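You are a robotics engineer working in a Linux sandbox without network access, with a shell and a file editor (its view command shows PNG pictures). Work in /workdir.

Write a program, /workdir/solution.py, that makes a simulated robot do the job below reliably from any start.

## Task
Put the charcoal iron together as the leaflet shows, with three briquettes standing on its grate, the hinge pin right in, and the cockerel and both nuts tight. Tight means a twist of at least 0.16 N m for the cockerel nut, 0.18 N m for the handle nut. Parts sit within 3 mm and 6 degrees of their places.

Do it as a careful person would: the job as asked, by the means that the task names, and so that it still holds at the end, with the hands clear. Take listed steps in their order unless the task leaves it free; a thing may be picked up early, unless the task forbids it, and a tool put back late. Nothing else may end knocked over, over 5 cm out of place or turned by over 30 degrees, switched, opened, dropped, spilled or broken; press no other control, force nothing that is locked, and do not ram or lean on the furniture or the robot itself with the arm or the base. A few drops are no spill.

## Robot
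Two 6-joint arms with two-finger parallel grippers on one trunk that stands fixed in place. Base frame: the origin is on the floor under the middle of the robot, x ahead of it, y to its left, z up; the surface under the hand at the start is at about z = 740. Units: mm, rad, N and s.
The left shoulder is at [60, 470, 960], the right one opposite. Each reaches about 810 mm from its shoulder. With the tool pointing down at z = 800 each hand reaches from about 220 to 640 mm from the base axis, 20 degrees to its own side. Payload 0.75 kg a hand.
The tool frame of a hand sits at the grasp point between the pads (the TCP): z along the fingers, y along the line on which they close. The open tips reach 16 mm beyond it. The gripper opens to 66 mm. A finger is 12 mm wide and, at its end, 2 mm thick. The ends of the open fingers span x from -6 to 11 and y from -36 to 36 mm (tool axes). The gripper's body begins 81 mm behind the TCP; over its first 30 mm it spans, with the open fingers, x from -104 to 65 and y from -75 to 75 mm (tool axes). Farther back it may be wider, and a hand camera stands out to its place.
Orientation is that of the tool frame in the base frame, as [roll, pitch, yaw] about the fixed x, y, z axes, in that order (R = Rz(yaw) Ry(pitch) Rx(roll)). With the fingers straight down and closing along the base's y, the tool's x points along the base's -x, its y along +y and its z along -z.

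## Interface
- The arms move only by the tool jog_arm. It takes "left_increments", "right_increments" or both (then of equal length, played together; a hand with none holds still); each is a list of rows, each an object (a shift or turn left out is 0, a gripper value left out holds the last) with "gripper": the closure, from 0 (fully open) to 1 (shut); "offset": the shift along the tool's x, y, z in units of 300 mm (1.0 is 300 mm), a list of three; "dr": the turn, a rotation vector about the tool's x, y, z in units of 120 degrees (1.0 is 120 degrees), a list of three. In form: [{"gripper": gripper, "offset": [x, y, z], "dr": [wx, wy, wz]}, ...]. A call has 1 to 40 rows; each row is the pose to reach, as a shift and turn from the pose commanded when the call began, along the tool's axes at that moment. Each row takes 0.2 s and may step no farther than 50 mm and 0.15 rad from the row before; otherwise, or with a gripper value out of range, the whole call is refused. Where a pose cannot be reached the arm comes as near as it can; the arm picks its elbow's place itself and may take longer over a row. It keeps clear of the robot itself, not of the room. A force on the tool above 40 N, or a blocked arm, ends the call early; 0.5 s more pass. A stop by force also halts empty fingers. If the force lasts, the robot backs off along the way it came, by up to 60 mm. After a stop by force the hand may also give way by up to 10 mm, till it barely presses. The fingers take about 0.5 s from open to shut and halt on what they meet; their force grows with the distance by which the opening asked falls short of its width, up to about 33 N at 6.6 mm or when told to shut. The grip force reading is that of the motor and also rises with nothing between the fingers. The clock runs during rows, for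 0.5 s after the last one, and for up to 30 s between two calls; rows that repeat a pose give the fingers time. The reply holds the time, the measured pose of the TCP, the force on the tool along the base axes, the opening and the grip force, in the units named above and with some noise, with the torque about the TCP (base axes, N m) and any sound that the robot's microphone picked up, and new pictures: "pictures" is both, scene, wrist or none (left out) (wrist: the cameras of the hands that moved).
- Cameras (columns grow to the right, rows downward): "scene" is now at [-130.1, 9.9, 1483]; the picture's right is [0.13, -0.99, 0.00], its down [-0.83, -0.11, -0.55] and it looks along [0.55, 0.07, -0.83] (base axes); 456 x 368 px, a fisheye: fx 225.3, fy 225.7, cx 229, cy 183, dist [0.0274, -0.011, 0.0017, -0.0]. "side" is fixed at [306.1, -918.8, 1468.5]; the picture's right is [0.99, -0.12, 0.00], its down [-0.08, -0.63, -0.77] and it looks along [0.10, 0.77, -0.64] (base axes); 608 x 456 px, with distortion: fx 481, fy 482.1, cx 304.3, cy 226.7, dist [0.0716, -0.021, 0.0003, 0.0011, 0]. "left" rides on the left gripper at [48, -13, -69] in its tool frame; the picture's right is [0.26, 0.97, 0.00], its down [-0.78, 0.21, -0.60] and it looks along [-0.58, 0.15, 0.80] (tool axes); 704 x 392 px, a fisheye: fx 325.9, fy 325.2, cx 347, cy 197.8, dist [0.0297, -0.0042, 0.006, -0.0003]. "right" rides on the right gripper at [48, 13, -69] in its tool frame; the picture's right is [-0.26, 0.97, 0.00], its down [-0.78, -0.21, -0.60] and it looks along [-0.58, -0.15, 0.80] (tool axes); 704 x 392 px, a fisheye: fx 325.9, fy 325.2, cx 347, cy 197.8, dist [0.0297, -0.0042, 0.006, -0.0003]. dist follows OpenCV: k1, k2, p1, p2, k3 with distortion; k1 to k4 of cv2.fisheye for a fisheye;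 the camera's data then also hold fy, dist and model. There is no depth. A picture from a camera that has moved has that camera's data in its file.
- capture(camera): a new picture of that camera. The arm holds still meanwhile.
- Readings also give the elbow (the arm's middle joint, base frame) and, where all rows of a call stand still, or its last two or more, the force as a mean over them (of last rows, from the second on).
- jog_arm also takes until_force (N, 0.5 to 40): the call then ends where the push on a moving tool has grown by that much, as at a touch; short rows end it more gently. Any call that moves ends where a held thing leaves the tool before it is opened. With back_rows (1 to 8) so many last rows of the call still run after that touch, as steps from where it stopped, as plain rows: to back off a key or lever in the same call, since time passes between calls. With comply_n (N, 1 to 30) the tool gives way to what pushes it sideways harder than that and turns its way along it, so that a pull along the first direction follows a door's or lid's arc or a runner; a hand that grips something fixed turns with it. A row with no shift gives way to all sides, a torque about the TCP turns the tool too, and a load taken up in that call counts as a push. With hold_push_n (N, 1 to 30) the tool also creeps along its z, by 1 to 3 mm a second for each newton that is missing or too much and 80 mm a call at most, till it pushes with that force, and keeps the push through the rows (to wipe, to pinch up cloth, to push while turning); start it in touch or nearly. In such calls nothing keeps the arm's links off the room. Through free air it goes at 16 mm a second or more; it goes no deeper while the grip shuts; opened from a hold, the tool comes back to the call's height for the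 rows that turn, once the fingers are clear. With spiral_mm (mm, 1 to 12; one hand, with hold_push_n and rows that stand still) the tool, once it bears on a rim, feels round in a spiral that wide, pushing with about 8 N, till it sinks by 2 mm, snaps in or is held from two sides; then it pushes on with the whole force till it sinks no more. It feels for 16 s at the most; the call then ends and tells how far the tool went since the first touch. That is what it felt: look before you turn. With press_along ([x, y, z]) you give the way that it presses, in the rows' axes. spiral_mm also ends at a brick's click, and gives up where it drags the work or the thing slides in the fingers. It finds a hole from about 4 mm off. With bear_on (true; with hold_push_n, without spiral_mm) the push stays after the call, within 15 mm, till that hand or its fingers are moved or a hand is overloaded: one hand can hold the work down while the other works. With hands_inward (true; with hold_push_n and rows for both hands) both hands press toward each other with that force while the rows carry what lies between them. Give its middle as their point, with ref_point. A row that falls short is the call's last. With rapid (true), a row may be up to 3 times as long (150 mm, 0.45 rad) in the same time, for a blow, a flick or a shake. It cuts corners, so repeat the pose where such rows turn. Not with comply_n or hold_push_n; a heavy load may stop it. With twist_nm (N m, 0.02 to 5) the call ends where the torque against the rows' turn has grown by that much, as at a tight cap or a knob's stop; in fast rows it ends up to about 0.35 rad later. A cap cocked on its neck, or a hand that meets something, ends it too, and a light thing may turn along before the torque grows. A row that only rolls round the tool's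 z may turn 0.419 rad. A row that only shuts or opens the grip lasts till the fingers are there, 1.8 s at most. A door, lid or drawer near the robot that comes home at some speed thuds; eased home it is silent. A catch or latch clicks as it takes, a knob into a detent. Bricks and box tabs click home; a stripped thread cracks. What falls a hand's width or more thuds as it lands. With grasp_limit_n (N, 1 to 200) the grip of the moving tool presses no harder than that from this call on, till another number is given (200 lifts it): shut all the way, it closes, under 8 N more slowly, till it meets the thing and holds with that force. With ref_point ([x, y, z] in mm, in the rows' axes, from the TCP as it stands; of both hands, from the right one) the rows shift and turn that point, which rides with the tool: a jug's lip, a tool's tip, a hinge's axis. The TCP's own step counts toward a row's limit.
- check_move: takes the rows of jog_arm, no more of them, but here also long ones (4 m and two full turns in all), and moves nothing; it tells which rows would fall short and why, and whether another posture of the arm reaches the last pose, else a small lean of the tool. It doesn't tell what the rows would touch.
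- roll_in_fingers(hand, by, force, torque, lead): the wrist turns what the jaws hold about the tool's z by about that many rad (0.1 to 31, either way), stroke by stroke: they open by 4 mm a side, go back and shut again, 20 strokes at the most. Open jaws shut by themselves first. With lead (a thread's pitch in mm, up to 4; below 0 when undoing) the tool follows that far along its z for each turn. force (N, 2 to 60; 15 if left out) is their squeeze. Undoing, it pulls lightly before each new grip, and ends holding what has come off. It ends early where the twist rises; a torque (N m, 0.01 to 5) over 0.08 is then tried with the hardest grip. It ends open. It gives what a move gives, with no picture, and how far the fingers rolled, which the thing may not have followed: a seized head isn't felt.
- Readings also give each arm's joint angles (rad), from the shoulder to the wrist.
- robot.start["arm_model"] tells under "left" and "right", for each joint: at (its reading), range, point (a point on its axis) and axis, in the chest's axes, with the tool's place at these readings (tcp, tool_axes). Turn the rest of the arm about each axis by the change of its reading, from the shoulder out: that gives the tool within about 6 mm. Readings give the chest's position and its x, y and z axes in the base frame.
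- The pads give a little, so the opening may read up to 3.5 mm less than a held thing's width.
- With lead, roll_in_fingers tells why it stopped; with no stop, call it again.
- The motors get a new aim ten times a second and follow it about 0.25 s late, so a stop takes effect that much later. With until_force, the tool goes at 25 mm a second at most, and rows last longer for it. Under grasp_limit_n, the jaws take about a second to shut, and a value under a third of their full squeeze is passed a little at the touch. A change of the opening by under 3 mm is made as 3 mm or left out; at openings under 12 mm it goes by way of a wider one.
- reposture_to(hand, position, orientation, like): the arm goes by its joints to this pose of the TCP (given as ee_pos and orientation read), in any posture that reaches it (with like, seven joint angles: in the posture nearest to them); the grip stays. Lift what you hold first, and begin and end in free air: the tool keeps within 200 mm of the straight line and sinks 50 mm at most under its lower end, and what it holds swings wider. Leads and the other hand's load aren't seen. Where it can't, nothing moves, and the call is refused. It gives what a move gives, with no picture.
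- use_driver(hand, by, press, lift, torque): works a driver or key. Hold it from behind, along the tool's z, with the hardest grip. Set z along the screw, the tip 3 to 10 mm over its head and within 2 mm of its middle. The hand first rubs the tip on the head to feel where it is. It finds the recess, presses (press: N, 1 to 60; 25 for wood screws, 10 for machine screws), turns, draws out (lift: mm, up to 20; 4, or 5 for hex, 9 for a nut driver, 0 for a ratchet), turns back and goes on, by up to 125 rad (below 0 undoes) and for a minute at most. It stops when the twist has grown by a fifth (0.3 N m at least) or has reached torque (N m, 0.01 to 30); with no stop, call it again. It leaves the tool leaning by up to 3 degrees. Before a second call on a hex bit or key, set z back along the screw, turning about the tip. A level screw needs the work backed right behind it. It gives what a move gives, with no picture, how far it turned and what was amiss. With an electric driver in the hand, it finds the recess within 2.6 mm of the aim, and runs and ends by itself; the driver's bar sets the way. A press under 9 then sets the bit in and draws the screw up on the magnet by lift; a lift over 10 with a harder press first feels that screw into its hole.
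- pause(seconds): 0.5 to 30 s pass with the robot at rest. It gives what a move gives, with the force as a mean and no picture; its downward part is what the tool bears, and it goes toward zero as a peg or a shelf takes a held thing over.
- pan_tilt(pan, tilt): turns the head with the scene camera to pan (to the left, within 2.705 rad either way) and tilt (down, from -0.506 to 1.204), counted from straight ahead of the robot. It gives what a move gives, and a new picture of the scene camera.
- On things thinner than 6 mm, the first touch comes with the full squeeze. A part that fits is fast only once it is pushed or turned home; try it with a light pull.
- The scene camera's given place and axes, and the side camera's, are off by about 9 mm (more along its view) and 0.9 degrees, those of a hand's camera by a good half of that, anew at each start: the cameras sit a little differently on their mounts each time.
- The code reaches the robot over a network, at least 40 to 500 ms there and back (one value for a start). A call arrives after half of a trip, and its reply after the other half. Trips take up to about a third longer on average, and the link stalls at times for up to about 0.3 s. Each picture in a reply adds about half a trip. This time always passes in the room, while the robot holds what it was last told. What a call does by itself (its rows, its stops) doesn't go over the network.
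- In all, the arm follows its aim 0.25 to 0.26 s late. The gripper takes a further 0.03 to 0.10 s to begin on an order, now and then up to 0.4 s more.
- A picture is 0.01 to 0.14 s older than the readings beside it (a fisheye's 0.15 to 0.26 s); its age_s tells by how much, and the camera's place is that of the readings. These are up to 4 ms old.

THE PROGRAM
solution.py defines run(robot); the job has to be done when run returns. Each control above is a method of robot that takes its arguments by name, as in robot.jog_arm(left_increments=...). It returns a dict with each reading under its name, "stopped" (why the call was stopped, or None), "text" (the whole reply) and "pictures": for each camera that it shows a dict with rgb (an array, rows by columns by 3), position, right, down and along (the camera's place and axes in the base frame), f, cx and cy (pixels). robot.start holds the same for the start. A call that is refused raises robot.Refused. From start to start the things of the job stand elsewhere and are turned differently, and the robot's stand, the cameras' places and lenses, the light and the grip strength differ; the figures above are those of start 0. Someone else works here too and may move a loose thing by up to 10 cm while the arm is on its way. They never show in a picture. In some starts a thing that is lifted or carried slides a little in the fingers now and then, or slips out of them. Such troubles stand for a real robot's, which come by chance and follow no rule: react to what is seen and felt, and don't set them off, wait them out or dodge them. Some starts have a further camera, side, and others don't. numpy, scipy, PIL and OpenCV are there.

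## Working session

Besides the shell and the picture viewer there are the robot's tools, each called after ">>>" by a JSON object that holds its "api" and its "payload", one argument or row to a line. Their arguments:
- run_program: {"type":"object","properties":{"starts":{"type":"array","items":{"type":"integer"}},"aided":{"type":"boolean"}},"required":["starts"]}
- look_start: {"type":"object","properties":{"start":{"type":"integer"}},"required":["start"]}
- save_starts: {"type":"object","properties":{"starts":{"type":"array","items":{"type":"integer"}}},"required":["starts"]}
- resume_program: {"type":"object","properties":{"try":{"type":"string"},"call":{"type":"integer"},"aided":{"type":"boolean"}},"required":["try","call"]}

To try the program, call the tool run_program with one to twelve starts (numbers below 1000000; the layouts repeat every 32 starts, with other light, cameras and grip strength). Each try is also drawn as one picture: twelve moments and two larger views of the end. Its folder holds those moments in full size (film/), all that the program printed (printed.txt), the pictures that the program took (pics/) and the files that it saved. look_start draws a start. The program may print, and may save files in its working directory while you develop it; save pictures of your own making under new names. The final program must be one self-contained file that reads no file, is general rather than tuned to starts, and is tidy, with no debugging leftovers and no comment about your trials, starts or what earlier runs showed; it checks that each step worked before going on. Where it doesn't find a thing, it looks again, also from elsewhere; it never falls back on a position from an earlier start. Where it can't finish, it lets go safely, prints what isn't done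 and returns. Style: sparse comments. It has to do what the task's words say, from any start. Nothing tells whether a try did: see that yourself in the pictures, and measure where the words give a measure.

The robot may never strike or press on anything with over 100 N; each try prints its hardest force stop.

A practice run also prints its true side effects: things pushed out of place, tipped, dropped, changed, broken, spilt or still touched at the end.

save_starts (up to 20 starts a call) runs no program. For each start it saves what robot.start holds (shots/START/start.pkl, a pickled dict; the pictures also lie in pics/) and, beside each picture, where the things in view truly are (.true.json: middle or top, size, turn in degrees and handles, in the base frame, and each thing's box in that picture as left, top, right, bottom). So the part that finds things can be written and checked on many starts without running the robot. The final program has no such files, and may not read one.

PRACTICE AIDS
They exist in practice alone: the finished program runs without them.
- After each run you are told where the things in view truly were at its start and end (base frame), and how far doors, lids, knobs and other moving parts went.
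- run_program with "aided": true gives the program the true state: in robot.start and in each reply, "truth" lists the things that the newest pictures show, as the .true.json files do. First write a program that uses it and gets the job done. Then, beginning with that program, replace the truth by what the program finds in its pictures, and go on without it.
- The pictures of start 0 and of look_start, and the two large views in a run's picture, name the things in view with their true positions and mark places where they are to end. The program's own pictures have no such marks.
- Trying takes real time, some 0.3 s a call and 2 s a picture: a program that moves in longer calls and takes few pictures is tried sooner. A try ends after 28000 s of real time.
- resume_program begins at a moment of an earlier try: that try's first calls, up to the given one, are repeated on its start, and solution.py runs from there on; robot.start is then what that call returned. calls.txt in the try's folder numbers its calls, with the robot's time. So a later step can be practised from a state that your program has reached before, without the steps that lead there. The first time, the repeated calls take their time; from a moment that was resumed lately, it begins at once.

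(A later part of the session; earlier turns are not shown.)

```bash
cd /workdir; cat src/f_world.py src/g_kinds.py
```

```text
# What is known of the things on the table

LIKELY = 0.42  # the least rating of a find
CELL = 3.0
GRID = np.stack(np.meshgrid(np.arange(201, 840, CELL), np.arange(-780, 780, CELL), TABLE), -1)[:, :, 0]


def cell_of(P):
    return (P[..., :2] - GRID[0, 0, :2]) / CELL


class Kind:
    """A sort of part: how it looks, how it can lie, which turns leave it the same, and how it can be held.

    Each rest is a turn and the period of its heading. After a fall it may also lie in one of the tumbles,
    the first of which is a stop on the way to setting it upright.
    """

    def __init__(self, name, shape, tone, rests, count=1, same=(), grips=(), squeeze=40, weight=0.0, tumbles=()):
        self.name, self.shape, self.tone, self.count = name, shape, tone, count
        self.squeeze, self.weight = squeeze, weight
        middle = frame(shape.centre)
        self.same = np.array([middle @ S @ inv(middle) for S in same] or [np.eye(4)])
        self.grips = [g for group in grips for g in group]
        self.rests, self.tumbles = ([(self.laid(R), period) for R, period in ways] for ways in (rests, tumbles))

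    def laid(self, R):
        coloured = self.shape.edges[self.shape.tone == self.tone, :2].reshape(-1, 3)
        T = frame(R=R[:3, :3]) @ frame(-(coloured.min(0) + coloured.max(0)) / 2)
        return shift(z=R[2, 3] - carry(T, self.shape.corners)[:, 2].min()) @ T


class Thing:
    """A part at a pose in the frame of its parent, which is an arm, another thing or, as None, the robot."""

    def __init__(self, kind, local, slot):
        self.kind, self.shape, self.local, self.slot = kind, kind.shape, local, slot
        self.parent, self.grip, self.pads, self.misses, self.fumbles = None, None, None, 0, 0

    @property
    def pose(self):
        return self.local if self.parent is None else self.parent.pose @ self.local

    @property
    def centre(self):
        return carry(self.pose, self.shape.centre)

    @property
    def root(self):
        return self.parent.root if isinstance(self.parent, Thing) else self

    def doubt(self, mm, degrees):
        """A covariance in the thing's frame, given about its centre in the robot's axes or, if held, about the pads."""
        A = adjoint(inv(self.local) @ PAD if isinstance(self.parent, Arm) else inv(self.pose) @ frame(self.centre))
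        return A @ spread(mm, degrees) @ A.T


class World:
    def __init__(self, robot):
        self.arms = Arm(robot, "left", 0), Arm(robot, "right", 12)
        self.things, self.screens, self.tints, self.fallen = [], [], {}, set()
        self.inland = np.full(GRID.shape[:2], 255, np.uint8)
        self.bounds = np.array([(0, -570, TABLE + 150), (690, 570, 2000)])
        self.P = np.zeros((24 + 6 * 24,) * 2)
        for arm in self.arms:
            self.P[arm.slot, arm.slot] = np.diag((np.array([1, 1, 1, 3, 3, 3]) * DEG) ** 2)
            self.P[arm.mount_slot, arm.mount_slot] = spread((3, 3, 5.5), 0.3)

    def all(self, kind):
        return [t for t in self.things if t.kind is kind]

    def add(self, kind, pose, mm, degrees):
        taken = {t.slot.start for t in self.things}
        first = next(i for i in range(24, len(self.P), 6) if i not in taken)
        thing = Thing(kind, pose, slice(first, first + 6))
        self.things.append(thing)
        self.put(thing, None, pose, mm, degrees)
        return thing

    def put(self, thing, parent, local, mm, degrees):
        thing.parent, thing.local = parent, local
        self.P[thing.slot] = self.P[:, thing.slot] = 0
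        self.loosen(thing, mm, degrees)

    def loosen(self, thing, mm, degrees):
        self.P[thing.slot, thing.slot] += thing.doubt(mm, degrees)

    def unsettle(self, thing, mm, degrees):
        """Allows for a thing having slid between the pads, or on the table."""
        if isinstance(thing.parent, Arm):
            self.loosen(thing, mm * np.array([1, 0.05, 1]), degrees * np.array([0.1, 1, 0.1 * (thing.kind is not COVER)]))
        else:
            self.loosen(thing.root, mm * np.array([1, 1, 0.1]), degrees * np.array([0.05, 0.05, 1]))

    def jacobian(self, item, read=None):
        J = np.zeros((6, len(self.P)))
        if isinstance(item, Arm):
            J[:, item.slot] = item.jacobian((item.read if read is None else read) + item.offsets)
        elif item is not None:
            J = adjoint(inv(item.local)) @ self.jacobian(item.parent)
            J[:, item.slot] += np.eye(6)
        return J

    def correct(self, J, error, noise):
        gain = np.linalg.solve(J @ self.P @ J.T + noise, J @ self.P).T
        x = gain @ error
        self.P = self.P - gain @ (J @ self.P)
        self.P = (self.P + self.P.T) / 2
        for arm in self.arms:
            arm.offsets, arm.mount = arm.offsets + x[arm.slot], arm.mount @ twist(x[arm.mount_slot])
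        for thing in self.things:
            thing.local = thing.local @ twist(x[thing.slot])

    def remember(self):
        return self.P.copy(), [(a, a.offsets, a.mount) for a in self.arms], [(t, t.local) for t in self.things]

    def restore(self, memory):
        self.P, self.things = memory[0].copy(), [t for t, _ in memory[2]]
        for arm, offsets, mount in memory[1]:
            arm.offsets, arm.mount = offsets, mount
        for thing, local in memory[2]:
            thing.local = local

    # Seeing

    def camera(self, view):
        return forward(view.arm.side, view.read + view.arm.offsets) @ view.arm.mount

    def open_view(self, arm):
        """Prepares the newest picture of a hand, in which its own fingers tell where the camera sits."""
        view = View(arm.reply["pictures"][arm.name], self.tints.get(arm.name))
        self.tints[arm.name] = view.tint
        view.arm, view.read, view.seen = arm, arm.read, {}
        view.fingers = finger_shape(round(max(arm.gap, 0), 1))
        if arm.held is None and arm.gap > 60:
            J = np.zeros((6, len(self.P)))
            J[:, arm.mount_slot] = -adjoint(arm.mount)
            fit = view.seek(view.fingers, inv(arm.mount), J @ self.P @ J.T + spread(0.3, 0.05), pitch=8)
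            if fit.score > 0.4 and fit.doubt < 25:
                self.correct(J, fit.error, fit.noise + spread(0.2, 0.3))
        view.whole = copy.copy(view)
        view.free = view.free * ~view.covered([(view.fingers, inv(arm.mount))], 0.9)
        return view

    def match(self, view, thing, mm=0.8, degrees=0.8, use=True):
        """Fits a thing in a picture, and learns from the fit if it is a good one."""
        back = inv(self.camera(view))
        T = back @ thing.pose
        others = [(t.shape, t.pose) for t in self.things if t is not thing] + self.screens
        others = [(s, back @ U) for s, U in others if overlap(s, back @ U, thing.shape, T)]
        lens = view
        if thing.parent is view.arm:
            lens, others = view.whole, others + [(view.fingers, inv(view.arm.mount))]
        J = adjoint(inv(view.arm.mount)) @ self.jacobian(view.arm, view.read)
        J[:, view.arm.mount_slot] += np.eye(6)
        J = self.jacobian(thing) - adjoint(inv(T)) @ J
        S = J @ self.P @ J.T
        fit = lens.seek(thing.shape, T, S + thing.doubt(mm, degrees), others)
        loose = np.sqrt(np.trace(S[:3, :3])) > 12
        enough = fit.share > 0.15 + 0.3 * loose or (fit.count > 200 and not loose)
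        fit.good = fit.score > 0.33 + 0.1 * loose and enough and fit.count > 25 and fit.doubt < 20
        if fit.good and use:
            def surprise():
                return fit.error @ np.linalg.solve(J @ self.P @ J.T + noise, fit.error)

            sight = thing.shape.centre - inv(T)[:3, 3]
            noise = fit.noise + thing.doubt(0.15 + 0.0005 * norm(sight), 0.1 + 6 / thing.shape.radius)
            noise[:3, :3] += np.outer(sight, sight) * (0.001 + 0.14 / thing.shape.radius) ** 2
            noise += (thing.parent is view.arm) * thing.doubt((0.2, 0.4, 0.2), (0.6, 0.2, 0.6))
            noise *= max(0.6 / fit.score, 1) ** 2
            if surprise() > 25 and (thing.root is thing or thing.kind is COVER):
                self.unsettle(thing, 2 * mm, 2 * degrees)
            self.correct(J, fit.error, noise * max(surprise() / 15, 1) ** 2)
            view.seen[thing] = fit
        return fit

    def ground(self, kind, xy):
        """The height of what a thing at xy lies on, and whether it surely lies flat there."""
        for board in self.all(BOARD) if kind.shape.radius < 80 else ():
            beyond = (abs(carry(inv(board.pose), np.r_[xy, TABLE])[:2]) - [80, 125]).max()
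            if beyond < kind.shape.radius:
                return TABLE + 8 * (beyond < 0), False
        return TABLE, kind not in (PIN, SHIELD, COCKEREL)

    def mask_known(self, views):
        for view in views:
            back = inv(self.camera(view))
            known = [(t.shape, back @ t.pose) for t in self.things if t.kind is not BOARD]
            view.unexplained = view.free * ~view.covered(known + [(PLATFORM, back)], 3)

    def plan_of(self, views, tone, height, absent=False):
        """A map of the table: how well the pictures agree on a colour, or its absence, that no known thing explains."""
        like, weight = np.zeros(GRID.shape[:2]), np.full(GRID.shape[:2], 0.02)
        for view in views:
            Q = carry(inv(self.camera(view)), GRID + height * Z)
            uv = view.project(Q)
            w = view.shows(uv) * pick(view.unexplained, uv) * (300 / norm(Q, axis=2)) ** 3
            like += w * abs(absent - pick(view.like[tone], uv))
            weight += w
        return np.uint8(255 * like / weight)

    def map_room(self, views):
        """Finds the table's top and the leaflet that stands on it."""
        self.mask_known(views)
        bare, middle, options = self.plan_of(views, BARE, 0), shift(450), []
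        for yaw in np.arange(-8, 8.1, 0.5):
            T = middle @ turn(Z, yaw) @ inv(middle)
            turned = np.pad(pick(bare, cell_of(carry(T, GRID))), ((1, 1), (0, 0)))
            along, across = np.gradient(turned[130:390, :60].mean(0)), np.gradient(turned[:, 40:170].mean(1))[1:-1]
            across *= abs(GRID[:, 0, 1]) > 480
            edges = GRID[0, along.argmax(), 0], GRID[across[:260].argmax(), 0, 1], GRID[260 + across[260:].argmin(), 0, 1]
            options.append((2 * along.max() + np.ptp(across), edges, T))
        _, (front, right, left), T = max(options, key=lambda option: option[0])
        x, y, _ = carry(inv(T), GRID).transpose(2, 0, 1)
        self.inland = np.uint8(np.clip(np.min([x - front, y - right, left - y], 0), 0, 255))
        self.bounds = np.array([(0, right - 20, TABLE), (900, left + 20, 2000)])
        if left > shoulder(-1)[1] + 160:
            self.arms[0].low = LOW
        paper = self.plan_of(views, BARE, 2, absent=True)
        x, y, yaw = mesh(np.arange(500, 820, 5), np.arange(-350, 351, 10), np.arange(-40, 41, 2))
        feet = shift(x, y, TABLE) @ turn(Z, yaw)
        along = np.outer(np.linspace(-195, 195, 14), Y)
        ends = np.outer([-222, 222] * 2, Y) + np.outer([10, 10, 25, 25], X)
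        beside, front, *behind = (pick(paper, cell_of(carry(feet, P))) for P in (ends, *(along + d * X for d in (-6, 6, 25, 50))))
        score = np.maximum(behind[0] - front, 0).mean(1) + 0.5 * np.mean(behind, 2).min(0) - 0.3 * beside.mean(1)
        if score.max() > 0.5:
            self.add(LEAFLET, feet[score.argmax()], 0, 0)

    def clues(self, views, tone, size):
        """Places on the table, likeliest first, where something of this colour is not yet accounted for."""
        height = 25 if tone == IRON else 13
        like = np.float32(self.plan_of(views, tone, height)) / 255
        like = np.where(self.inland > 9, like, cv2.blur(like * (self.inland > 9), (5, 5)))
        like = cv2.GaussianBlur(like, (0, 0), size / 4 / CELL) - cv2.GaussianBlur(like, (0, 0), size / CELL)
        if tone == STEEL:
            like += np.max([self.plan_of(views, BORE, z + board) for z in (SHORT, LONG) for board in (0, 8)], 0) / 255 \
                * (self.inland > 3)
        peaks = np.argwhere((like >= cv2.dilate(like, np.ones((int(size / CELL) | 1,) * 2))) & (like > 0.12))
        return [GRID[i] + height * Z for i in sorted(map(tuple, peaks), key=lambda i: -like[i])]

    def guesses(self, options, point, views):
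        """Poses near a point, for kinds and their rests, that suit the pictures with the best look at it, best first."""
        def clearness(view):
            Q = carry(inv(self.camera(view)), point + np.c_[circle(0.7 * size, 12), np.zeros(12)])
            return view.shows(view.project(Q)).mean() ** 2 / norm(Q[0]) ** 2

        size = max(kind.shape.radius for kind, _ in options)
        found = []
        for view in sorted(views, key=clearness, reverse=True)[:2]:
            camera = self.camera(view)
            back = inv(camera)
            unsure = np.sqrt(np.trace(self.P[view.arm.slot, view.arm.slot]))
            for kind, rests in options:
                radius = kind.shape.radius
                reach = view.f[0] * ((0.5 * radius + 6) / norm(point - camera[:3, 3]) + min(unsure, 0.06))
                best = []
                for rest, period in rests:
                    for yaw in np.arange(0, period, 10 if radius > 50 else 15):
                        T = shift(*point[:2], self.ground(kind, point[:2])[0]) @ turn(Z, yaw) @ rest
                        best += [(*hit, T) for hit in view.scan(kind.shape, back @ T, reach, keep=1)]
                for score, U, T in sorted(best, key=lambda b: -b[0])[:3]:
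                    centre = carry(T, kind.shape.centre)
                    ray = camera[:3, :3] @ carry(U, kind.shape.centre)
                    moved = camera[:3, 3] + ray * (centre[2] - camera[2, 3]) / ray[2] - centre
                    found.append((score, kind, frame(moved) @ T, view))
        return [guess for score, *guess in sorted(found, key=lambda f: -f[0]) if score > 0.3]

    def try_guess(self, kind, pose, first, views):
        """Adds a thing on trial and rates how well all the pictures bear it out."""
        flat = self.ground(kind, carry(pose, kind.shape.centre)[:2])[1]
        thing = self.add(kind, pose, (1, 1, 0.3 if flat else 3), (0.2, 0.2, 7) if flat else (6, 6, 8))
        camera = self.jacobian(first.arm, first.read)
        self.loosen(thing, (4 + np.sqrt(np.trace((camera @ self.P @ camera.T)[:3, :3]))) * np.array([1, 1, 0]), 0)
        fits = [self.match(first, thing)]
        thing.rating = 0.0
        if fits[0].good:
            rest = sorted(views, key=lambda v: (v.arm is not first.arm, norm(self.camera(v)[:3, 3] - thing.centre)))
            rest.remove(first)
            fits += [self.match(v, thing) for v in rest]
            weights, scores = np.transpose([(f.count * f.share, f.score) for f in fits])
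            if kind.tumbles and kind in self.fallen:
                scores += [0.5 * v.hollowness(kind.shape, f.T) for v, f in zip([first, *rest], fits)]
            thing.rating = weights @ scores / (weights.sum() + 0.35 * kind.shape.radius)
            thing.rating *= all(t.shape.depth(carry(inv(t.pose), [thing.centre]))[0] > 0 for t in self.things if t is not thing)
        return thing

    def best_of(self, guesses, views):
        before, trials = self.remember(), [(0.0, None)]
        for guess in guesses:
            trials.append((self.try_guess(*guess, views).rating, guess))
            self.restore(before)
        return max(trials, key=lambda trial: trial[0])

    def discover(self, kinds, views, patience=1):
        """Looks in the pictures for those of these kinds that are still missing, and takes the plainest first."""
        def missing():
            return [kind for kind in kinds if len(self.all(kind)) < kind.count]

        def taken(point):
            return any(t.shape.depth(carry(inv(t.pose), [point - 12 * Z]))[0] < 6 for t in self.things if t.kind.tone == tone)

        if not missing():
            return
        self.mask_known(views)
        tone, size = kinds[0].tone, min(np.ptp(kind.shape.corners, axis=0)[:2].min() for kind in missing())
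        points = self.clues(views, tone, size)[:patience * (4 + 3 * len(kinds))]
        for needed in (0.6, LIKELY):
            likely = []
            for point in points:
                if missing() and not taken(point):
                    options = [(kind, kind.rests + kind.tumbles * (kind in self.fallen)) for kind in missing()]
                    rating, guess = self.best_of(self.guesses(options, point, views)[:6], views)
                    if DEBUG and guess: print('   ', point, guess[0].name, round(rating, 2))
                    if rating > needed:
                        self.try_guess(*guess, views)
                    elif rating > LIKELY:
                        likely.append((rating, point))
            points = [point for _, point in sorted(likely, key=lambda trial: -trial[0])]


def overlap(a, A, b, B):
    """Whether shape a at A can hide some of shape b at B from the origin."""
    p, q = carry(A, a.centre), carry(B, b.centre)
    wide = np.arcsin(min(a.radius / norm(p), 1)) + np.arcsin(min(b.radius / norm(q), 1))
    return norm(p) - a.radius < norm(q) + b.radius and (angle(p, q) * DEG < wide or norm(p) < a.radius)


# How the parts lie and how they are held

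class Grip:
    """The tool's pose T in a part's frame. Only a final grip suits the assembly; the others serve to move the part.

    A grip that skims goes on down from T till the fingertips touch what the part lies on.
    """

    def __init__(self, T, width, final=True, cost=0.0, pads=PAD, skims=False):
        self.T, self.width, self.final, self.cost, self.pads, self.skims = T, width, final, cost, pads, skims
        self.opening, self.release = min(round(width) + 10, OPEN), round(width) + 5


def pinch(point, width, pitches, depths=(10,), across=0, roll=0, final=None, flips=(0, 180), axial=False, cost=0.0):
    """Grips that close along a part's y axis, turned by across or roll, and are pitched about that line.

    The point lies so deep in the fingers, whose tips are at 16. The pitches in final suit the assembly.
    """
    pads = [shift(0 if axial else 3.4, 0, depth) for depth in depths]
    return [Grip(frame(point) @ turn(X, roll) @ turn(Z, across) @ turn(Y, pitch) @ DOWN @ turn(Z, flip) @ inv(P), width,
                 final is None or pitch in final, cost + 0.15 * (P[2, 3] - depths[0]), P, P[2, 3] > 16)
            for pitch in pitches for flip in flips for P in pads]


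def spins(step, over=False):
    return [turn(X, flip) @ turn(Z, yaw) for flip in (0, 180)[:1 + over] for yaw in range(0, 360, step)]


def wall_grips():
    leans = range(-45, 46, 15)
    grips = [pinch((WALL / 2, 0, RIM - 9), WALL, leans, (7,), 90)]
    for s in BOTH:
        grips.append(pinch((-12, s * 38, 87), 7.5, leans, (7,), cost=0.2))
        for x in (31.5, 73.5, 115.5, 149):
            slope = heading(np.array([2, half_width(x + 1) - half_width(x - 1)]))
            grips.append(pinch((x, s * (half_width(x) - WALL / 2), RIM - 9), WALL, leans, (7,), s * slope))
    return grips


def sleeve_kind(name, length):
    return Kind(name, sleeve_shape(length), STEEL, [(UPRIGHT, 1), (turn(X, 90), 180)], 2, spins(15, True),
                [pinch((0, 0, length - 9), 16.2, (0, 15, 30, 45), final=(0, 15)),
                 pinch((0, 0, length - 9), 16.2, (45, 60, 90), (13,), final=())])


UPRIGHT = np.eye(4)
LEANS = (0, -15, 15, -30, 30, -42, 42)
BODY = Kind("body", body_shape(), IRON, [(UPRIGHT, 360)], grips=wall_grips())
COVER = Kind("lid", lid_shape(), IRON, [(UPRIGHT, 360)], grips=[pinch((72.5, 0, 12), 17.8, [0], [12], flips=[180])], weight=0.6)
LUMP = Grip(shift(z=RIM) @ COVER.grips[0].T, COVER.grips[0].width, pads=COVER.grips[0].pads)
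GRATE = Kind("grate", grate_shape(), IRON, [(UPRIGHT, 360)], grips=[
    pinch((77.5, 0, 46), 51.9, LEANS, (6,), 90), pinch((101.7, 0, 46), 25.2, LEANS, (6,), final=(), cost=1.5)], weight=0.35)
BRIQUETTE = Kind("briquette", briquette_shape(), IRON, [(UPRIGHT, 60), (turn(X, 90), 180)], 3, spins(60, True), [
    pinch((0, 0, 36), 32.9, (0, 15, 30, 45), (8,)), pinch((0, 0, 30), 38, (45, 90), (7,), 90, final=(), cost=1)], 15)
SHUTTER = Kind("shutter", shutter_shape(), BRASS, [(UPRIGHT, 360)], grips=[
    pinch((40, 0, 8.7), 17.6, (25, 35, 45), (12.8,)), pinch((40, 0, 8.7), 17.6, (0, -20, -40), (12.8,), final=()),
    pinch((40, 0, 9.3), 11.3, (0, -25, 25, -45, 45), (12.8,), 90, final=(), cost=0.5),
    pinch((40, 0, 9.3), 20.4, (-46, -38, 38, 46), (12.8,), 45, final=(), cost=2),
    pinch((40, 0, 9.3), 20.4, (-46, -38, 38, 46), (12.8,), -45, final=(), cost=2),
    pinch((23, 0, 1.3), 41.6, (0,), (15.2,), final=(), cost=2)])
PIN = Kind("hinge pin", pin_shape(), BRASS, [(turn(Y, 90), 360)], 1, spins(15), [
    pinch((0, 0, 4.5), 16, [90], (10.5, 12), flips=[180]), pinch((0, 0, 7), 16, (105, 120), (10.5, 12), flips=[180]),
    pinch((0, 0, 7.5), 16, (60, 90, 120), (10.5, 12), final=())])
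COCKEREL = Kind("cockerel", cockerel_shape(), BRASS, [(UPRIGHT, 360), (turn(X, 100), 360), (turn(X, -100), 360)], grips=[
    pinch((0, 0, 33), 7, (0,), (12,), axial=True), pinch((0, 0, 30), 7, (-25, 25), final=()),
    pinch((1.3, 0, 33), 35.5, (-130, -100, -75, -60, -52, 52, 60, 75, 100, 130), (12, 14), 90, final=()),
    pinch((0, 0, 4), 25, (-125, -100, -75, 75, 100, 125), (11,), 90, final=(), cost=2)])
SHORT_SLEEVE, LONG_SLEEVE = sleeve_kind("short sleeve", SHORT), sleeve_kind("long sleeve", LONG)
SHIELD = Kind("shield", shield_shape(), BRASS, [(shift(z=18), 180), (UPRIGHT, 180)], 1, spins(180, True), [
    pinch((0, 0, 1), 54, (0, 15, 30, 40), (11,)),
    *(pinch((x, 0, 1), 54, (0, -15, 15, -28, 28, -40, 40), (12,), cost=-x / 16) for x in (-12, -24, -35, -46)),
    *(pinch((x, 0, 1), 54, (0, -15, 15), (19,), cost=4 - x / 16) for x in (0, -20))])
HANDLE = Kind("handle", handle_shape(), RED, [(UPRIGHT, 180)], 1, spins(180, True), [
    pinch((0, 0, 11.5), 23.2, (0, 15, 30, 42), (8, 10), final=(0, 15, 30)),
    pinch((-58, 0, 11.5), 23, (0, 25, -25, -40, -50), (8,), final=(), cost=1),
    pinch((-58, 0, 11.5), 23, (-40, -50), (8,), roll=90, final=(), cost=1),
    *(pinch((x, 0, 11.5), 23, (36, 44, 52), (8,), roll=90, final=(), cost=1) for x in (-18, 0, 18))],
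    tumbles=[(turn(Y, 90), 180), (turn(X, 90), 180)])
NUT = Kind("nut", nut_shape(), BRASS, [(UPRIGHT, 1)], 2, spins(15), [
    pinch((0, 0, 10), 25.9, (0,), (8.5,), flips=(0,), axial=True), pinch((0, 0, 10), 25.9, (15, 30, 42), final=()),
    pinch((0, 0, 8), 25.9, (132, 139), (13,), final=())],
    tumbles=[(turn(X, 90), 360), (turn(X, 48), 360), (turn(X, 180), 1)])
BOARD = Kind("board", board_shape(), WOOD, [(UPRIGHT, 360)])
STAND = Kind("stand", stand_shape(), WOOD, [(UPRIGHT, 180)])
LEAFLET = Kind("leaflet", leaflet_shape(), BARE, [])
FAMILIES = [[BODY, COVER, GRATE], [BOARD], [SHIELD], [BRIQUETTE], [HANDLE], [PIN, COCKEREL, SHUTTER, NUT],
            [SHORT_SLEEVE, LONG_SLEEVE]]
FIXED = (BOARD, STAND, LEAFLET)
DEBUG = False


class Step:
    """A step of the leaflet.

    The part begins to mate at entry mm from its seat along way_out, with its point tip, and is let go at drop mm.
    Each row of swerve is such a distance, a shift along the iron and a tilt about the tip. After each stride the hand
    checks that the part has followed.
    """

    def __init__(self, kind, seat, entry, way_out=Z, drop=0.0, tip=(0, 0, 0), swerve=((0, 0, 0),), stride=10):
        self.kind, self.seat, self.entry, self.way_out, self.drop, self.tip = kind, seat, entry, way_out, drop, frame(tip)
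        self.swerve, self.stride = np.transpose(swerve), stride
        self.way = np.array([self.pose(out) for out in np.linspace(drop, entry + 25, int(entry / 20) + 3)])

    @property
    def number(self):
        return STEPS.index(self)

    def pose(self, out):
        ahead, tilt = (np.interp(out, self.swerve[0], row) for row in self.swerve[1:])
        return frame(out * self.way_out + ahead * X) @ self.seat @ self.tip @ turn(Y, tilt) @ inv(self.tip)


def on_studs(kind, height, xs=STUDS, drop=0.0):
    return [Step(kind, shift(x, 0, RIM + height), STUD_TOP - height, drop=drop, stride=18 if len(xs) == 1 else 30) for x in xs]


STEPS = [Step(SHUTTER, shift(-0.4, 0, 16.5) @ turn(Y, -90), 30,
              swerve=[(5, 0, 0), (15, 1, 0), (25, 2.2, -3), (33, 2.2, -3), (42, -3, -3), (55, -9, -3)]),
         Step(GRATE, shift(5, 0, FLOOR), RIM - FLOOR - 5.9, tip=(80, 0, 6)),
         *(Step(BRIQUETTE, shift(5 + x, 0, FLOOR + 9.5) @ turn(Z, 30), 48, stride=20) for x in BAYS[::-1]),
         Step(COVER, shift(0.4, 0, RIM), 20.5, tip=(72, 0, 0), stride=3,
              swerve=[(1, 0, 0), (7, -1, -2.5), (12, -1.2, -2.5), (15.5, 2.5, -2.5)]),
         Step(PIN, shift(HINGE_X, -LUG - 16, HINGE_Z) @ turn(X, -90), 88, -Y, tip=(0, 0, 100)),
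         Step(COCKEREL, shift(FRONT_STUD, 0, RIM + LID), FRONT_TOP - RIM - LID),
         *on_studs(SHORT_SLEEVE, LID, drop=6), *on_studs(SHIELD, LID + SHORT, [np.mean(STUDS)], 10),
         *on_studs(LONG_SLEEVE, LID + SHORT + 2), *on_studs(HANDLE, LID + SHORT + 2 + LONG, [np.mean(STUDS)]),
         *on_studs(NUT, LID + SHORT + 2 + LONG + 23)]
COVER_STEP, SHIELD_STEP = map([step.kind for step in STEPS].index, (COVER, SHIELD))
ELBOW_ROOM = np.array([(-50, -170, 0), (30, -170, 0), (240, -50, 0), (240, 50, 0), (120, 80, 0), (-50, 70, 0)])
WIDE_BERTH = np.c_[mirrored([-130, 130, 330], [160, 170, 110]), np.zeros(6)]
STROKES = {COCKEREL: (180, 28, 25), NUT: (296, 0, 34)}  # degrees a stroke; the hand's lift and opening to turn back
WIND = 148  # the wrist's roll at the end of a stroke
TWIST = 0.24  # N m
```

```bash
cd /workdir; cat src/h_shop.py src/j_hands.py
```

```text
# Moving the hands among the things, and looking at them

MARGIN = 3  # kept free round the gripper's body, where that can be done


def separation(a, A, pitch, b, B):
    """The gap between shape a at each of the poses A and shape b at B."""
    T = inv(B) @ A
    gap = b.distance(carry(T, a.centre[None])) - a.radius
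    near = gap < 25
    if near.any():
        gap[near] = np.minimum(b.distance(carry(T[near], a.skin(pitch))), a.distance(carry(inv(T[near]), b.corners)))
    return gap


class Shop(World):
    def __init__(self, robot):
        super().__init__(robot)
        self.parked, self.last_view, self.lost, self.margin = set(), None, [], MARGIN

    def gaps(self, arm, tools, opening, load=None, skip=(), leeway=0):
        """The room that a hand, its load and its forearm have at each pose, by obstacle; None is the table and the walls."""
        parts = [(finger_shape(round(opening)), tools, 5, 0), (palm_shape(arm.side), tools, 14, self.margin)]
        if load:
            parts.append((load.shape, tools @ load.local, 7, 0))
        obstacles = {t: (t.shape, t.pose) for t in self.things if t is not load and t not in skip}
        obstacles.update({shape: (shape, T) for shape, T in [(PLATFORM, np.eye(4)), *self.screens]})
        gaps = {key: np.min([separation(a, A, pitch, *obstacle) - margin for a, A, pitch, margin in parts], 0)
                for key, obstacle in obstacles.items()}
        limb = forearm(arm.side, tools)
        for thing in self.things:
            if thing in gaps and thing.centre[2] + thing.shape.radius > limb[..., 2].min() - 60:
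                gaps[thing] = np.minimum(gaps[thing], thing.shape.distance(carry(inv(thing.pose), limb), 60) - 35)
        corners = np.concatenate([carry(A, a.corners) for a, A, *_ in parts], 1)
        gaps[None] = (np.minimum(corners - self.bounds[0], self.bounds[1] - corners) + leeway * Y).min((1, 2))
        return gaps

    def room(self, *hand, **options):
        return np.min(list(self.gaps(*hand, **options).values()), 0)

    def route(self, arm, end, opening):
        """The joints along a free way up, across and down."""
        def room(path):
            return self.room(arm, forward(arm.side, path), opening, arm.held, leeway=20).min()

        start, step = arm.goal, 32 if arm.held else 42
        ends = forward(arm.side, [start, end])
        first, last = np.minimum([room([start]), room([end])], 4) - 1
        best = -12, None
        for detour in ([], [PARKED]):
            for level in (0, 820, 860, 900, 950, 1000, 1060):
                lifts = np.maximum(level - ends[:, 2, 3], 0)
                raised = drawn_in(arm.side, shift(z=lifts) @ ends, arm.weight)
                raised = arm.solve(np.where(lifts[:, None, None] > 0, raised, ends))[0]
                a, b = (np.clip(q, arm.low + arm.offsets, HIGH + arm.offsets) if abs(q - p).max() < 1.5 else p
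                        for q, p in zip(raised, (start, end)))
                corners = [a, *detour, b]
                up, down = arm.between(start, a, step, True), arm.between(b, end, step, True)
                across = np.concatenate([[a], *(arm.between(*leg, step) for leg in zip(corners, corners[1:]))])
                spare = min(room(up) - first, room(down) - last, room(across) - 15)
                best = max(best, (spare, [*up, *across[1:], *down]), key=lambda option: option[0])
                if spare >= 0:
                    return best[1]
            if best[0] > -5:
                break
        if best[1] is None:
            raise Trouble("no free way for the hand")
        return best[1]

    def go(self, arm, T, opening=None, **options):
        arm.regain_step()
        arm.unlearn()
        arm.play(self.route(arm, arm.solve(T)[0], arm.gap if arm.held else max(arm.opening, opening or 0)), opening, **options)
        self.require_free(arm)

    def other(self, arm):
        return self.arms[arm.side < 0]

    def require_free(self, arm):
        if arm.halted:
            raise Trouble(f"the {arm.name} arm was halted: {arm.reply['stopped'] or 'out of reach'}")

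    def park(self, arm):
        if arm not in self.parked:
            self.go(arm, forward(arm.side, PARKED))
            self.parked.add(arm)

    def come_in(self):
        """Brings in the hands that start far out. An upper arm that leans back first turns away from the wall's shelf."""
        for arm in self.arms[::-1]:
            arm.regain_step()
            leaning = arm.read[1] < min(arm.low[1] - 0.1, 0)
            corners = [arm.goal, *([np.r_[1.05, q[1:]] for q in (arm.goal, PARKED)] if leaning else [PARKED])]
            if leaning or arm.side > 0 or arm.pose[1, 3] > 440:
                arm.play(np.concatenate([arm.between(*leg, 38) for leg in zip(corners, corners[1:])]))
        self.parked.add(self.arms[1])

    def travel(self, arm, T, opening=None):
        """Takes a hand to a pose for a look, with the other one out of the way."""
        self.park(self.other(arm))
        self.parked.discard(arm)
        self.go(arm, T, opening, rest=3, pictures="wrist")

    def snap(self, arm):
        if arm.name not in arm.reply["pictures"]:
            arm.play([arm.goal], rest=2, pictures="wrist")
        moved = abs(arm.read - arm.read_at_picture).sum()
        self.P[arm.slot, arm.slot] += np.eye(6) * (0.08 * DEG) ** 2 * (moved + 0.03)
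        self.last_view = self.open_view(arm)
        arm.read_at_picture, arm.reply = arm.read, dict(arm.reply, pictures={})
        return self.last_view

    def look(self, arm, *wanted, only=False):
        """Updates all that shows in a new picture, and tells whether the wanted things are seen in it."""
        view = self.snap(arm)
        eye = self.camera(view)[:3, 3]
        for thing in sorted(self.things, key=lambda t: norm(t.centre - eye) / t.shape.radius):
            if not only and thing.kind is not LEAFLET and thing not in wanted and thing is not arm.held:
                fit = self.match(view, thing)
                plain = fit.share > 0.7 and fit.count > 70 and thing.parent is None
                thing.misses = 0 if fit.good else thing.misses + plain
        seen = [self.spot(view, thing) for thing in wanted if thing is not arm.held]
        if arm.held:
            seen.append(self.spot(view, arm.held) or arm.held not in wanted)
        for thing in [t for t in self.things if t.misses > 1 and t.kind not in FIXED]:
            self.lose(thing)
        TRACE(self, 'look', view, wanted, seen)
        return all(seen)

    def spot(self, view, thing):
        """Fits a thing that matters now, also if it has shifted somewhat."""
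        held = isinstance(thing.parent, Arm)
        self.unsettle(thing, 0.2, 0.4 if held else 0.2)
        before = self.remember()
        near = self.match(view, thing)
        if near.good and near.score > 0.6 and near.doubt < 8:
            return True
        after = self.remember()
        self.restore(before)
        self.unsettle(thing, 5 if held else 7, 11)
        far = self.match(view, thing)
        if far.good and far.score > max(0 if held else 0.42, near.score * (near.doubt < 20) + 0.08):
            return True
        self.restore(after)
        return near.good and near.score > 0.38

    def lose(self, thing):
        TRACE(self, 'lost', thing)
        if isinstance(thing.parent, Arm):
            thing.parent.held = None
        if thing.parent:
            self.fallen.add(thing.kind)
        self.lost.append(thing.centre)
        self.things.remove(thing)
        thing.parent, thing.local = None, shift(z=-1e4)

    def visible(self, view, T, thing):
        """How many pixels of a thing's outline a picture like this one would show from the tool pose T."""
        arm = view.arm
        back = inv(T @ arm.mount)
        others = [(t.shape, T @ t.local if t is arm.held else t.pose) for t in self.things if t is not thing] + self.screens
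        others = [(s, back @ U) for s, U in others if overlap(s, back @ U, thing.shape, back @ thing.pose)]
        return 8 * view.edges_of(thing.shape, back @ thing.pose, others, 8).rim.sum()

    def outlooks(self, arm, point, distance, earlier=(), slant=0):
        """Free tool poses, best first, from which the camera sees a point at a slant, unlike the earlier pictures."""
        yaw, lean, toward, farther = mesh(np.arange(-180, 180, 20), [10, 24, 38], np.arange(0, 360, 45), [1, 1.3, 1.7])
        R = attitude(yaw, lean, toward)
        camera = R @ arm.mount
        sight = camera[:, :3, :3] @ unit(np.array([0, -0.08, 1]))
        T = frame(point - (distance * farther)[:, None] * sight - camera[:, :3, 3], R[:, :3, :3])
        q, slack = arm.solve(T)
        cost = 4 * (1 - np.cos((angle(sight, -Z) - slant) * DEG)) + 1.5 * farther
        cost += 0.25 * norm(q - arm.joints, axis=1) + 0.01 / np.maximum(slack, 0.01)
        for view in earlier:
            cost += 0.6 * np.exp(-norm(q - view.read, axis=1) ** 2 / 0.5) * (view.arm is arm)
            cost += np.exp(-norm((T @ arm.mount - self.camera(view))[:, :3, 3], axis=1) / 60)
        order = [i for i in np.argsort(cost) if slack[i] > 0.1]
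        for i in range(0, len(order), 40):
            batch = T[order[i:i + 40]]
            yield from batch[self.room(arm, batch, OPEN, arm.held) > 20]

    def glance(self, point, distance, views, arm=None, slant=0):
        arm = arm or self.arms[int(point[1] < 0)]
        T = next(self.outlooks(arm, np.r_[point[:2], TABLE], distance, views, slant), None)
        if T is not None:
            self.travel(arm, T, None if arm.held else OPEN)
            views.append(self.snap(arm))

    def examine(self, thing):
        """Takes a close look at a thing and what is around it."""
        arm = self.arms[int(thing.centre[1] < 0)]
        self.travel(arm, next(self.outlooks(arm, thing.centre, 180), arm.pose), OPEN)
        if not self.look(arm, thing):
            self.lose(thing)

    def missing(self):
        return [kind for family in FAMILIES for kind in family if len(self.all(kind)) < kind.count]

    def survey(self, distance, aside=0):
        """Pictures of the whole table."""
        views = []
        for arm in self.arms:
            for x, y in ((340, 470), (600, 480), (620, 260), (360, 250), (340, 30), (540, -10), (470, 140)):
                self.glance(np.array([x + aside, -arm.side * (y + aside)]), distance, views, arm)
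        return views

    def identify(self, views, patience=1):
        for family in FAMILIES:
            self.discover(family, views, patience)
            for shield in self.all(SHIELD):
                if shield.parent is None and shield.centre[2] > TABLE + 13 and not self.all(STAND):
                    self.add(STAND, shift(*shield.centre[:2], TABLE) @ turn(Z, heading(shield.pose[:, 0])), (2, 2, 0.3), (0.2, 0.2, 2))
        TRACE(self, 'identify', views)

    def first_survey(self):
        self.come_in()
        views = self.survey(340)
        for family in FAMILIES[:2]:
            self.discover(family, views)
        self.map_room(views)
        self.identify(views)
        self.identify(views, 2)
        if self.missing():
            self.identify(views + self.survey(250, 40), 2)

    def scrutinize(self, thing):
        """Decides from near by how a thing has come to lie."""
        kind, views = thing.kind, []
        for _ in range(2):
            self.glance(thing.centre, 125 + kind.shape.radius, views, slant=35)
        self.things.remove(thing)
        options = [(kind, [rest]) for rest in kind.rests + kind.tumbles]
        rating, guess = self.best_of(self.guesses(options, thing.centre, views), views)
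        TRACE(self, 'scrutinize', thing, rating, guess and guess[1][2, :3])
        if rating > LIKELY:
            self.try_guess(*guess, views)
        else:
            self.things.append(thing)

    def recover_lost(self):
        """Looks for the things that were not where they had been, first around there."""
        known = list(self.things)
        for point in self.lost:
            views = [self.last_view]
            for distance, dx, dy in ((280, 0, 0), (330, 0, 0), (250, 70, 70), (250, -70, -70), (250, 70, -70), (250, -70, 70)):
                if self.missing():
                    self.glance(point[:2] + [dx, dy], distance, views)
                    for thing in self.things:
                        if thing.kind is not LEAFLET:
                            self.match(views[-1], thing)
                    self.identify(views[-3:])
        self.lost = []
        for thing in [t for t in self.things if t.kind in self.fallen and t not in known]:
            self.scrutinize(thing)

    def need(self, kind):
        """A loose thing of this kind."""
        for attempt in range(3):
            self.recover_lost()
            loose = [t for t in self.all(kind) if not isinstance(t.parent, Thing)]
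            if loose:
                return min(loose, key=lambda t: (t.parent is None, norm(t.centre - [350, 0, TABLE])))
            if attempt < 2:
                self.fallen.add(kind)
                self.identify(self.survey(300 - 70 * attempt, 60 * attempt - 30), 3)
        raise Trouble(f"the {kind.name} was not found")


# Taking parts and putting them down

class Hands(Planner):
    def glide(self, arm, T, step=12, **options):
        arm.regain_step()
        arm.glide(T, step, **options)
        self.require_free(arm)

    def rise(self, arm, height, rest=3, pictures="wrist"):
        arm.regain_step()
        self.glide(arm, shift(z=height) @ forward(arm.side, arm.goal), 11, rest=rest, pictures=pictures)

    def spread_for(self, arm, thing, grip, tool):
        """How wide the fingers may stand round a thing."""
        gaps = self.gaps(arm, LIFTS @ tool, grip.opening, skip=[thing])
        return grip.opening if min(gap.min() for key, gap in gaps.items() if key) > 1.5 else grip.release

    def reach(self, thing, arm, grip, same):
        """Brings the open fingers round a thing."""
        def aim(height=0):
            return shift(z=height) @ thing.pose @ same @ grip.T

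        first = FIRST_LOOK[0] @ aim() @ FIRST_LOOK[1]
        self.failures[arm, grip] += 0.7
        self.travel(arm, first, OPEN if self.room(arm, first[None], OPEN)[0] > 5 else grip.opening)
        if not self.look(arm, thing):
            self.lose(thing.root)
            raise Trouble(f"the {thing.kind.name} is not where it was")
        for height in (28, 12):
            opening = self.spread_for(arm, thing, grip, aim())
            if arm.solve(LIFTS @ aim())[1].min() < 0 or self.room(arm, LIFTS @ aim(), opening, skip=[thing]).min() < -0.8:
                raise Trouble(f"there is no room to grip the {thing.kind.name}")
            arm.tune()
            self.glide(arm, aim(height), 20, opening=opening, rest=3, pictures="wrist")
            if not self.look(arm, thing, only=True) and thing.root.kind is not BODY and self.failures[arm, grip] < 1:
                self.rise(arm, 40, pictures="none")
                raise Trouble(f"the {thing.kind.name} seems to have moved")
        for height in (4, 0):
            arm.tune()
            self.glide(arm, aim(height), 5)
        TRACE(self, 'reached', arm, arm.miss(grip.pads))
        if norm(arm.miss(grip.pads)) > 3.5:
            self.rise(arm, 30)
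            raise Trouble(f"the fingers did not get round the {thing.kind.name}")
        if grip.skims:
            self.bear(arm, aim(), PAD, Z, (3, 5, 7, 9))

    def close(self, arm, kind, grip):
        arm.grip(0, grasp_limit_n=kind.squeeze)
        TRACE(self, 'close', arm, grip)
        if not -4.5 < arm.gap - grip.width < 3:
            arm.grip(max(grip.opening, min(arm.gap + 6, OPEN)))
            self.rise(arm, 30)
            raise Trouble(f"the {kind.name} was not gripped well")

    def grasp(self, thing, arm, grip, same):
        self.reach(thing, arm, grip, same)
        self.close(arm, thing.kind, grip)
        pads = same @ grip.T @ grip.pads
        off = untwist(inv(arm.pose @ grip.pads) @ thing.pose @ pads) * [1, 0, 1, 0, 1, 0]
        play = ((0.7, 0.15, 0.7), (0.5, 1, 0.12)) if thing.kind is COVER else ((0.7, 0.3, 0.7), (1, 2, 1))
        self.put(thing, arm, grip.pads @ twist(off) @ inv(pads), *play)
        arm.held, arm.width, thing.grip, thing.pads, thing.fumbles = thing, arm.gap, grip, pads, 0

    def take(self, thing, link):
        self.grasp(thing, link.arm, link.grip, link.same)
        self.rise(link.arm, 55)
        self.inspect(link.arm)
        self.failures[link.arm, link.grip] -= 0.7

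    def inspect(self, arm, *wanted, only=False):
        """Looks at what the hand holds, and at other things."""
        if arm.emptied:
            raise Trouble(f"the {arm.held.kind.name} slipped out")
        return self.look(arm, *wanted, only=only)

    def bear(self, arm, aim, point, way_out, depths=(1, 3.5, 6, 8.5, 11)):
        """Moves on in small steps till the load bears on something, and tells how far short of the aim that is."""
        short = np.inf
        for depth in depths:
            self.glide(arm, frame(-depth * way_out) @ aim, 4)
            before, short = short, (arm.pose @ point - aim @ point)[:3, 3] @ way_out
            if before - short < 1 and short + depth > 1.8:
                break
        TRACE(self, 'bear', arm, short, arm.miss(point))
        return short

    def let_go(self, arm, opening, way_out):
        """Takes the push off what the hand holds and opens the fingers."""
        push = min(arm.miss() @ way_out + 1, 0)
        self.glide(arm, frame(-push * way_out) @ forward(arm.side, arm.goal), 4, rest=1)
        arm.grip(opening)
        arm.held = None

    def set_down(self, thing, pose):
        arm = thing.parent

        def aim(height=0):
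            return shift(z=height) @ pose @ inv(thing.local)

        self.travel(arm, aim(40))
        self.inspect(arm)
        if min(gap[0] for key, gap in self.gaps(arm, aim()[None], thing.grip.release, thing).items() if key) < -1:
            self.shunned.append(carry(pose, thing.shape.corners))
            raise Trouble(f"the place for the {thing.kind.name} is taken")
        for height in (14, 5):
            arm.tune()
            self.glide(arm, aim(height))
        if not -15 < self.bear(arm, aim(), PAD, Z, np.arange(1, 20, 2.5)) < 7:
            self.shunned.append(carry(pose, thing.shape.corners))
            self.rise(arm, 50)
            raise Trouble(f"the {thing.kind.name} did not come down on the table")
        rest = frame((arm.pose @ thing.local - pose)[:3, 3] * [1, 1, 0]) @ pose
        self.let_go(arm, self.spread_for(arm, thing, thing.grip, aim()), Z)
        self.put(thing, None, rest, (2, 2, 0.4), (0.3, 0.3, 3))
        self.rise(arm, 50)
        if not self.look(arm, thing):
            self.lose(thing)

    def rake(self, thing):
        """Hooks the nearer end of a long thing with the shut fingers, and swings it toward the arm."""
        arm = self.arms[int(thing.centre[1] < 0)]
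        inward = unit((shoulder(arm.side) - thing.centre) * [1, 1, 0])
        yaw, lean = mesh(range(0, 360, 90), range(15, 48, 4))
        tools = attitude(heading(-inward) + yaw, lean, heading(-inward)) @ shift(-3.4, 0, -16)
        for height in (60, 20, 0):
            along, across = (axis * np.sign(axis @ inward) for axis in thing.pose[:3, :2].T)
            tip = thing.centre + (thing.shape.half[0] - 18) * along - (thing.shape.half[1] + 12) * across - 6 * Z
            ways = frame(tip + [60 * Z, 0 * Z, 55 * across, 55 * across + 50 * Z])[:, None] @ tools
            free = np.min([self.room(arm, T, 0, skip=[thing]) for T in ways], 0) > 2
            best = (free & (arm.solve(ways)[1].min(0) > 0.02)).argmax()
            if not free[best] or arm.solve(ways[:, best])[1].min() < 0.02:
                raise Trouble(f"the {thing.kind.name} is out of reach")
            if height == 60:
                self.travel(arm, ways[0, best], 0)
                self.look(arm, thing)
                tools = tools[best, None]
            else:
                arm.tune()
                self.glide(arm, shift(z=height) @ ways[1, 0])
        self.glide(arm, ways[2, 0], 6)
        self.glide(arm, frame(-6 * across) @ ways[2, 0])
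        self.rise(arm, 50)
        self.lose(thing)

    def drag(self, body, move):
        arm, grip = move.arm, move.grip
        path = inv(body.pose) @ move.path
        top = self.lidded() or body
        self.reach(top, arm, grip, inv(top.pose) @ body.pose)
        self.close(arm, BODY, grip)
        hold = inv(body.pose) @ forward(arm.side, arm.goal)
        tools = np.concatenate([[body.pose], body.pose @ path]) @ hold
        tools = np.concatenate([blend(a, b, [0.5, 1]) for a, b in zip(tools, tools[1:])])
        arm.play(arm.solve(tools)[0], rest=2)
        for _ in range(2):
            TRACE(self, 'drag', arm)
            lag = (tools[-1] - arm.pose)[:3, 3] * [1, 1, 0]
            if not arm.halted and 5 < norm(lag) and norm(arm.miss() + lag) < 75:
                arm.glide(frame(lag) @ forward(arm.side, arm.goal), 7)
        T = arm.pose @ inv(hold)
        point = carry(hold, grip.pads[:3, 3]) * [1, 1, 0]
        T = shift(*carry(T, point)[:2], TABLE) @ turn(Z, heading(T[:, 0])) @ frame(-point)
        self.put(body, None, T, (3, 3, 0.4), (0.2, 0.2, 0.5))
        A = adjoint(frame(point))
        self.P[body.slot, body.slot] += A @ spread(0, (0, 0, 7)) @ A.T
        arm.glide(T @ hold, 7)
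        arm.grip(grip.opening + 6)
        self.rise(arm, 60)
        seen = self.look(arm, top)
        self.travel(arm, next(self.outlooks(arm, top.pose[:3] @ np.r_[FOOTING, 1], 240), arm.pose), OPEN)
        if not self.look(arm, top) and not seen:
            self.lose(body)
        TRACE(self, 'dragged', body, move, T)
        self.failures[arm, grip] -= 0.7
```

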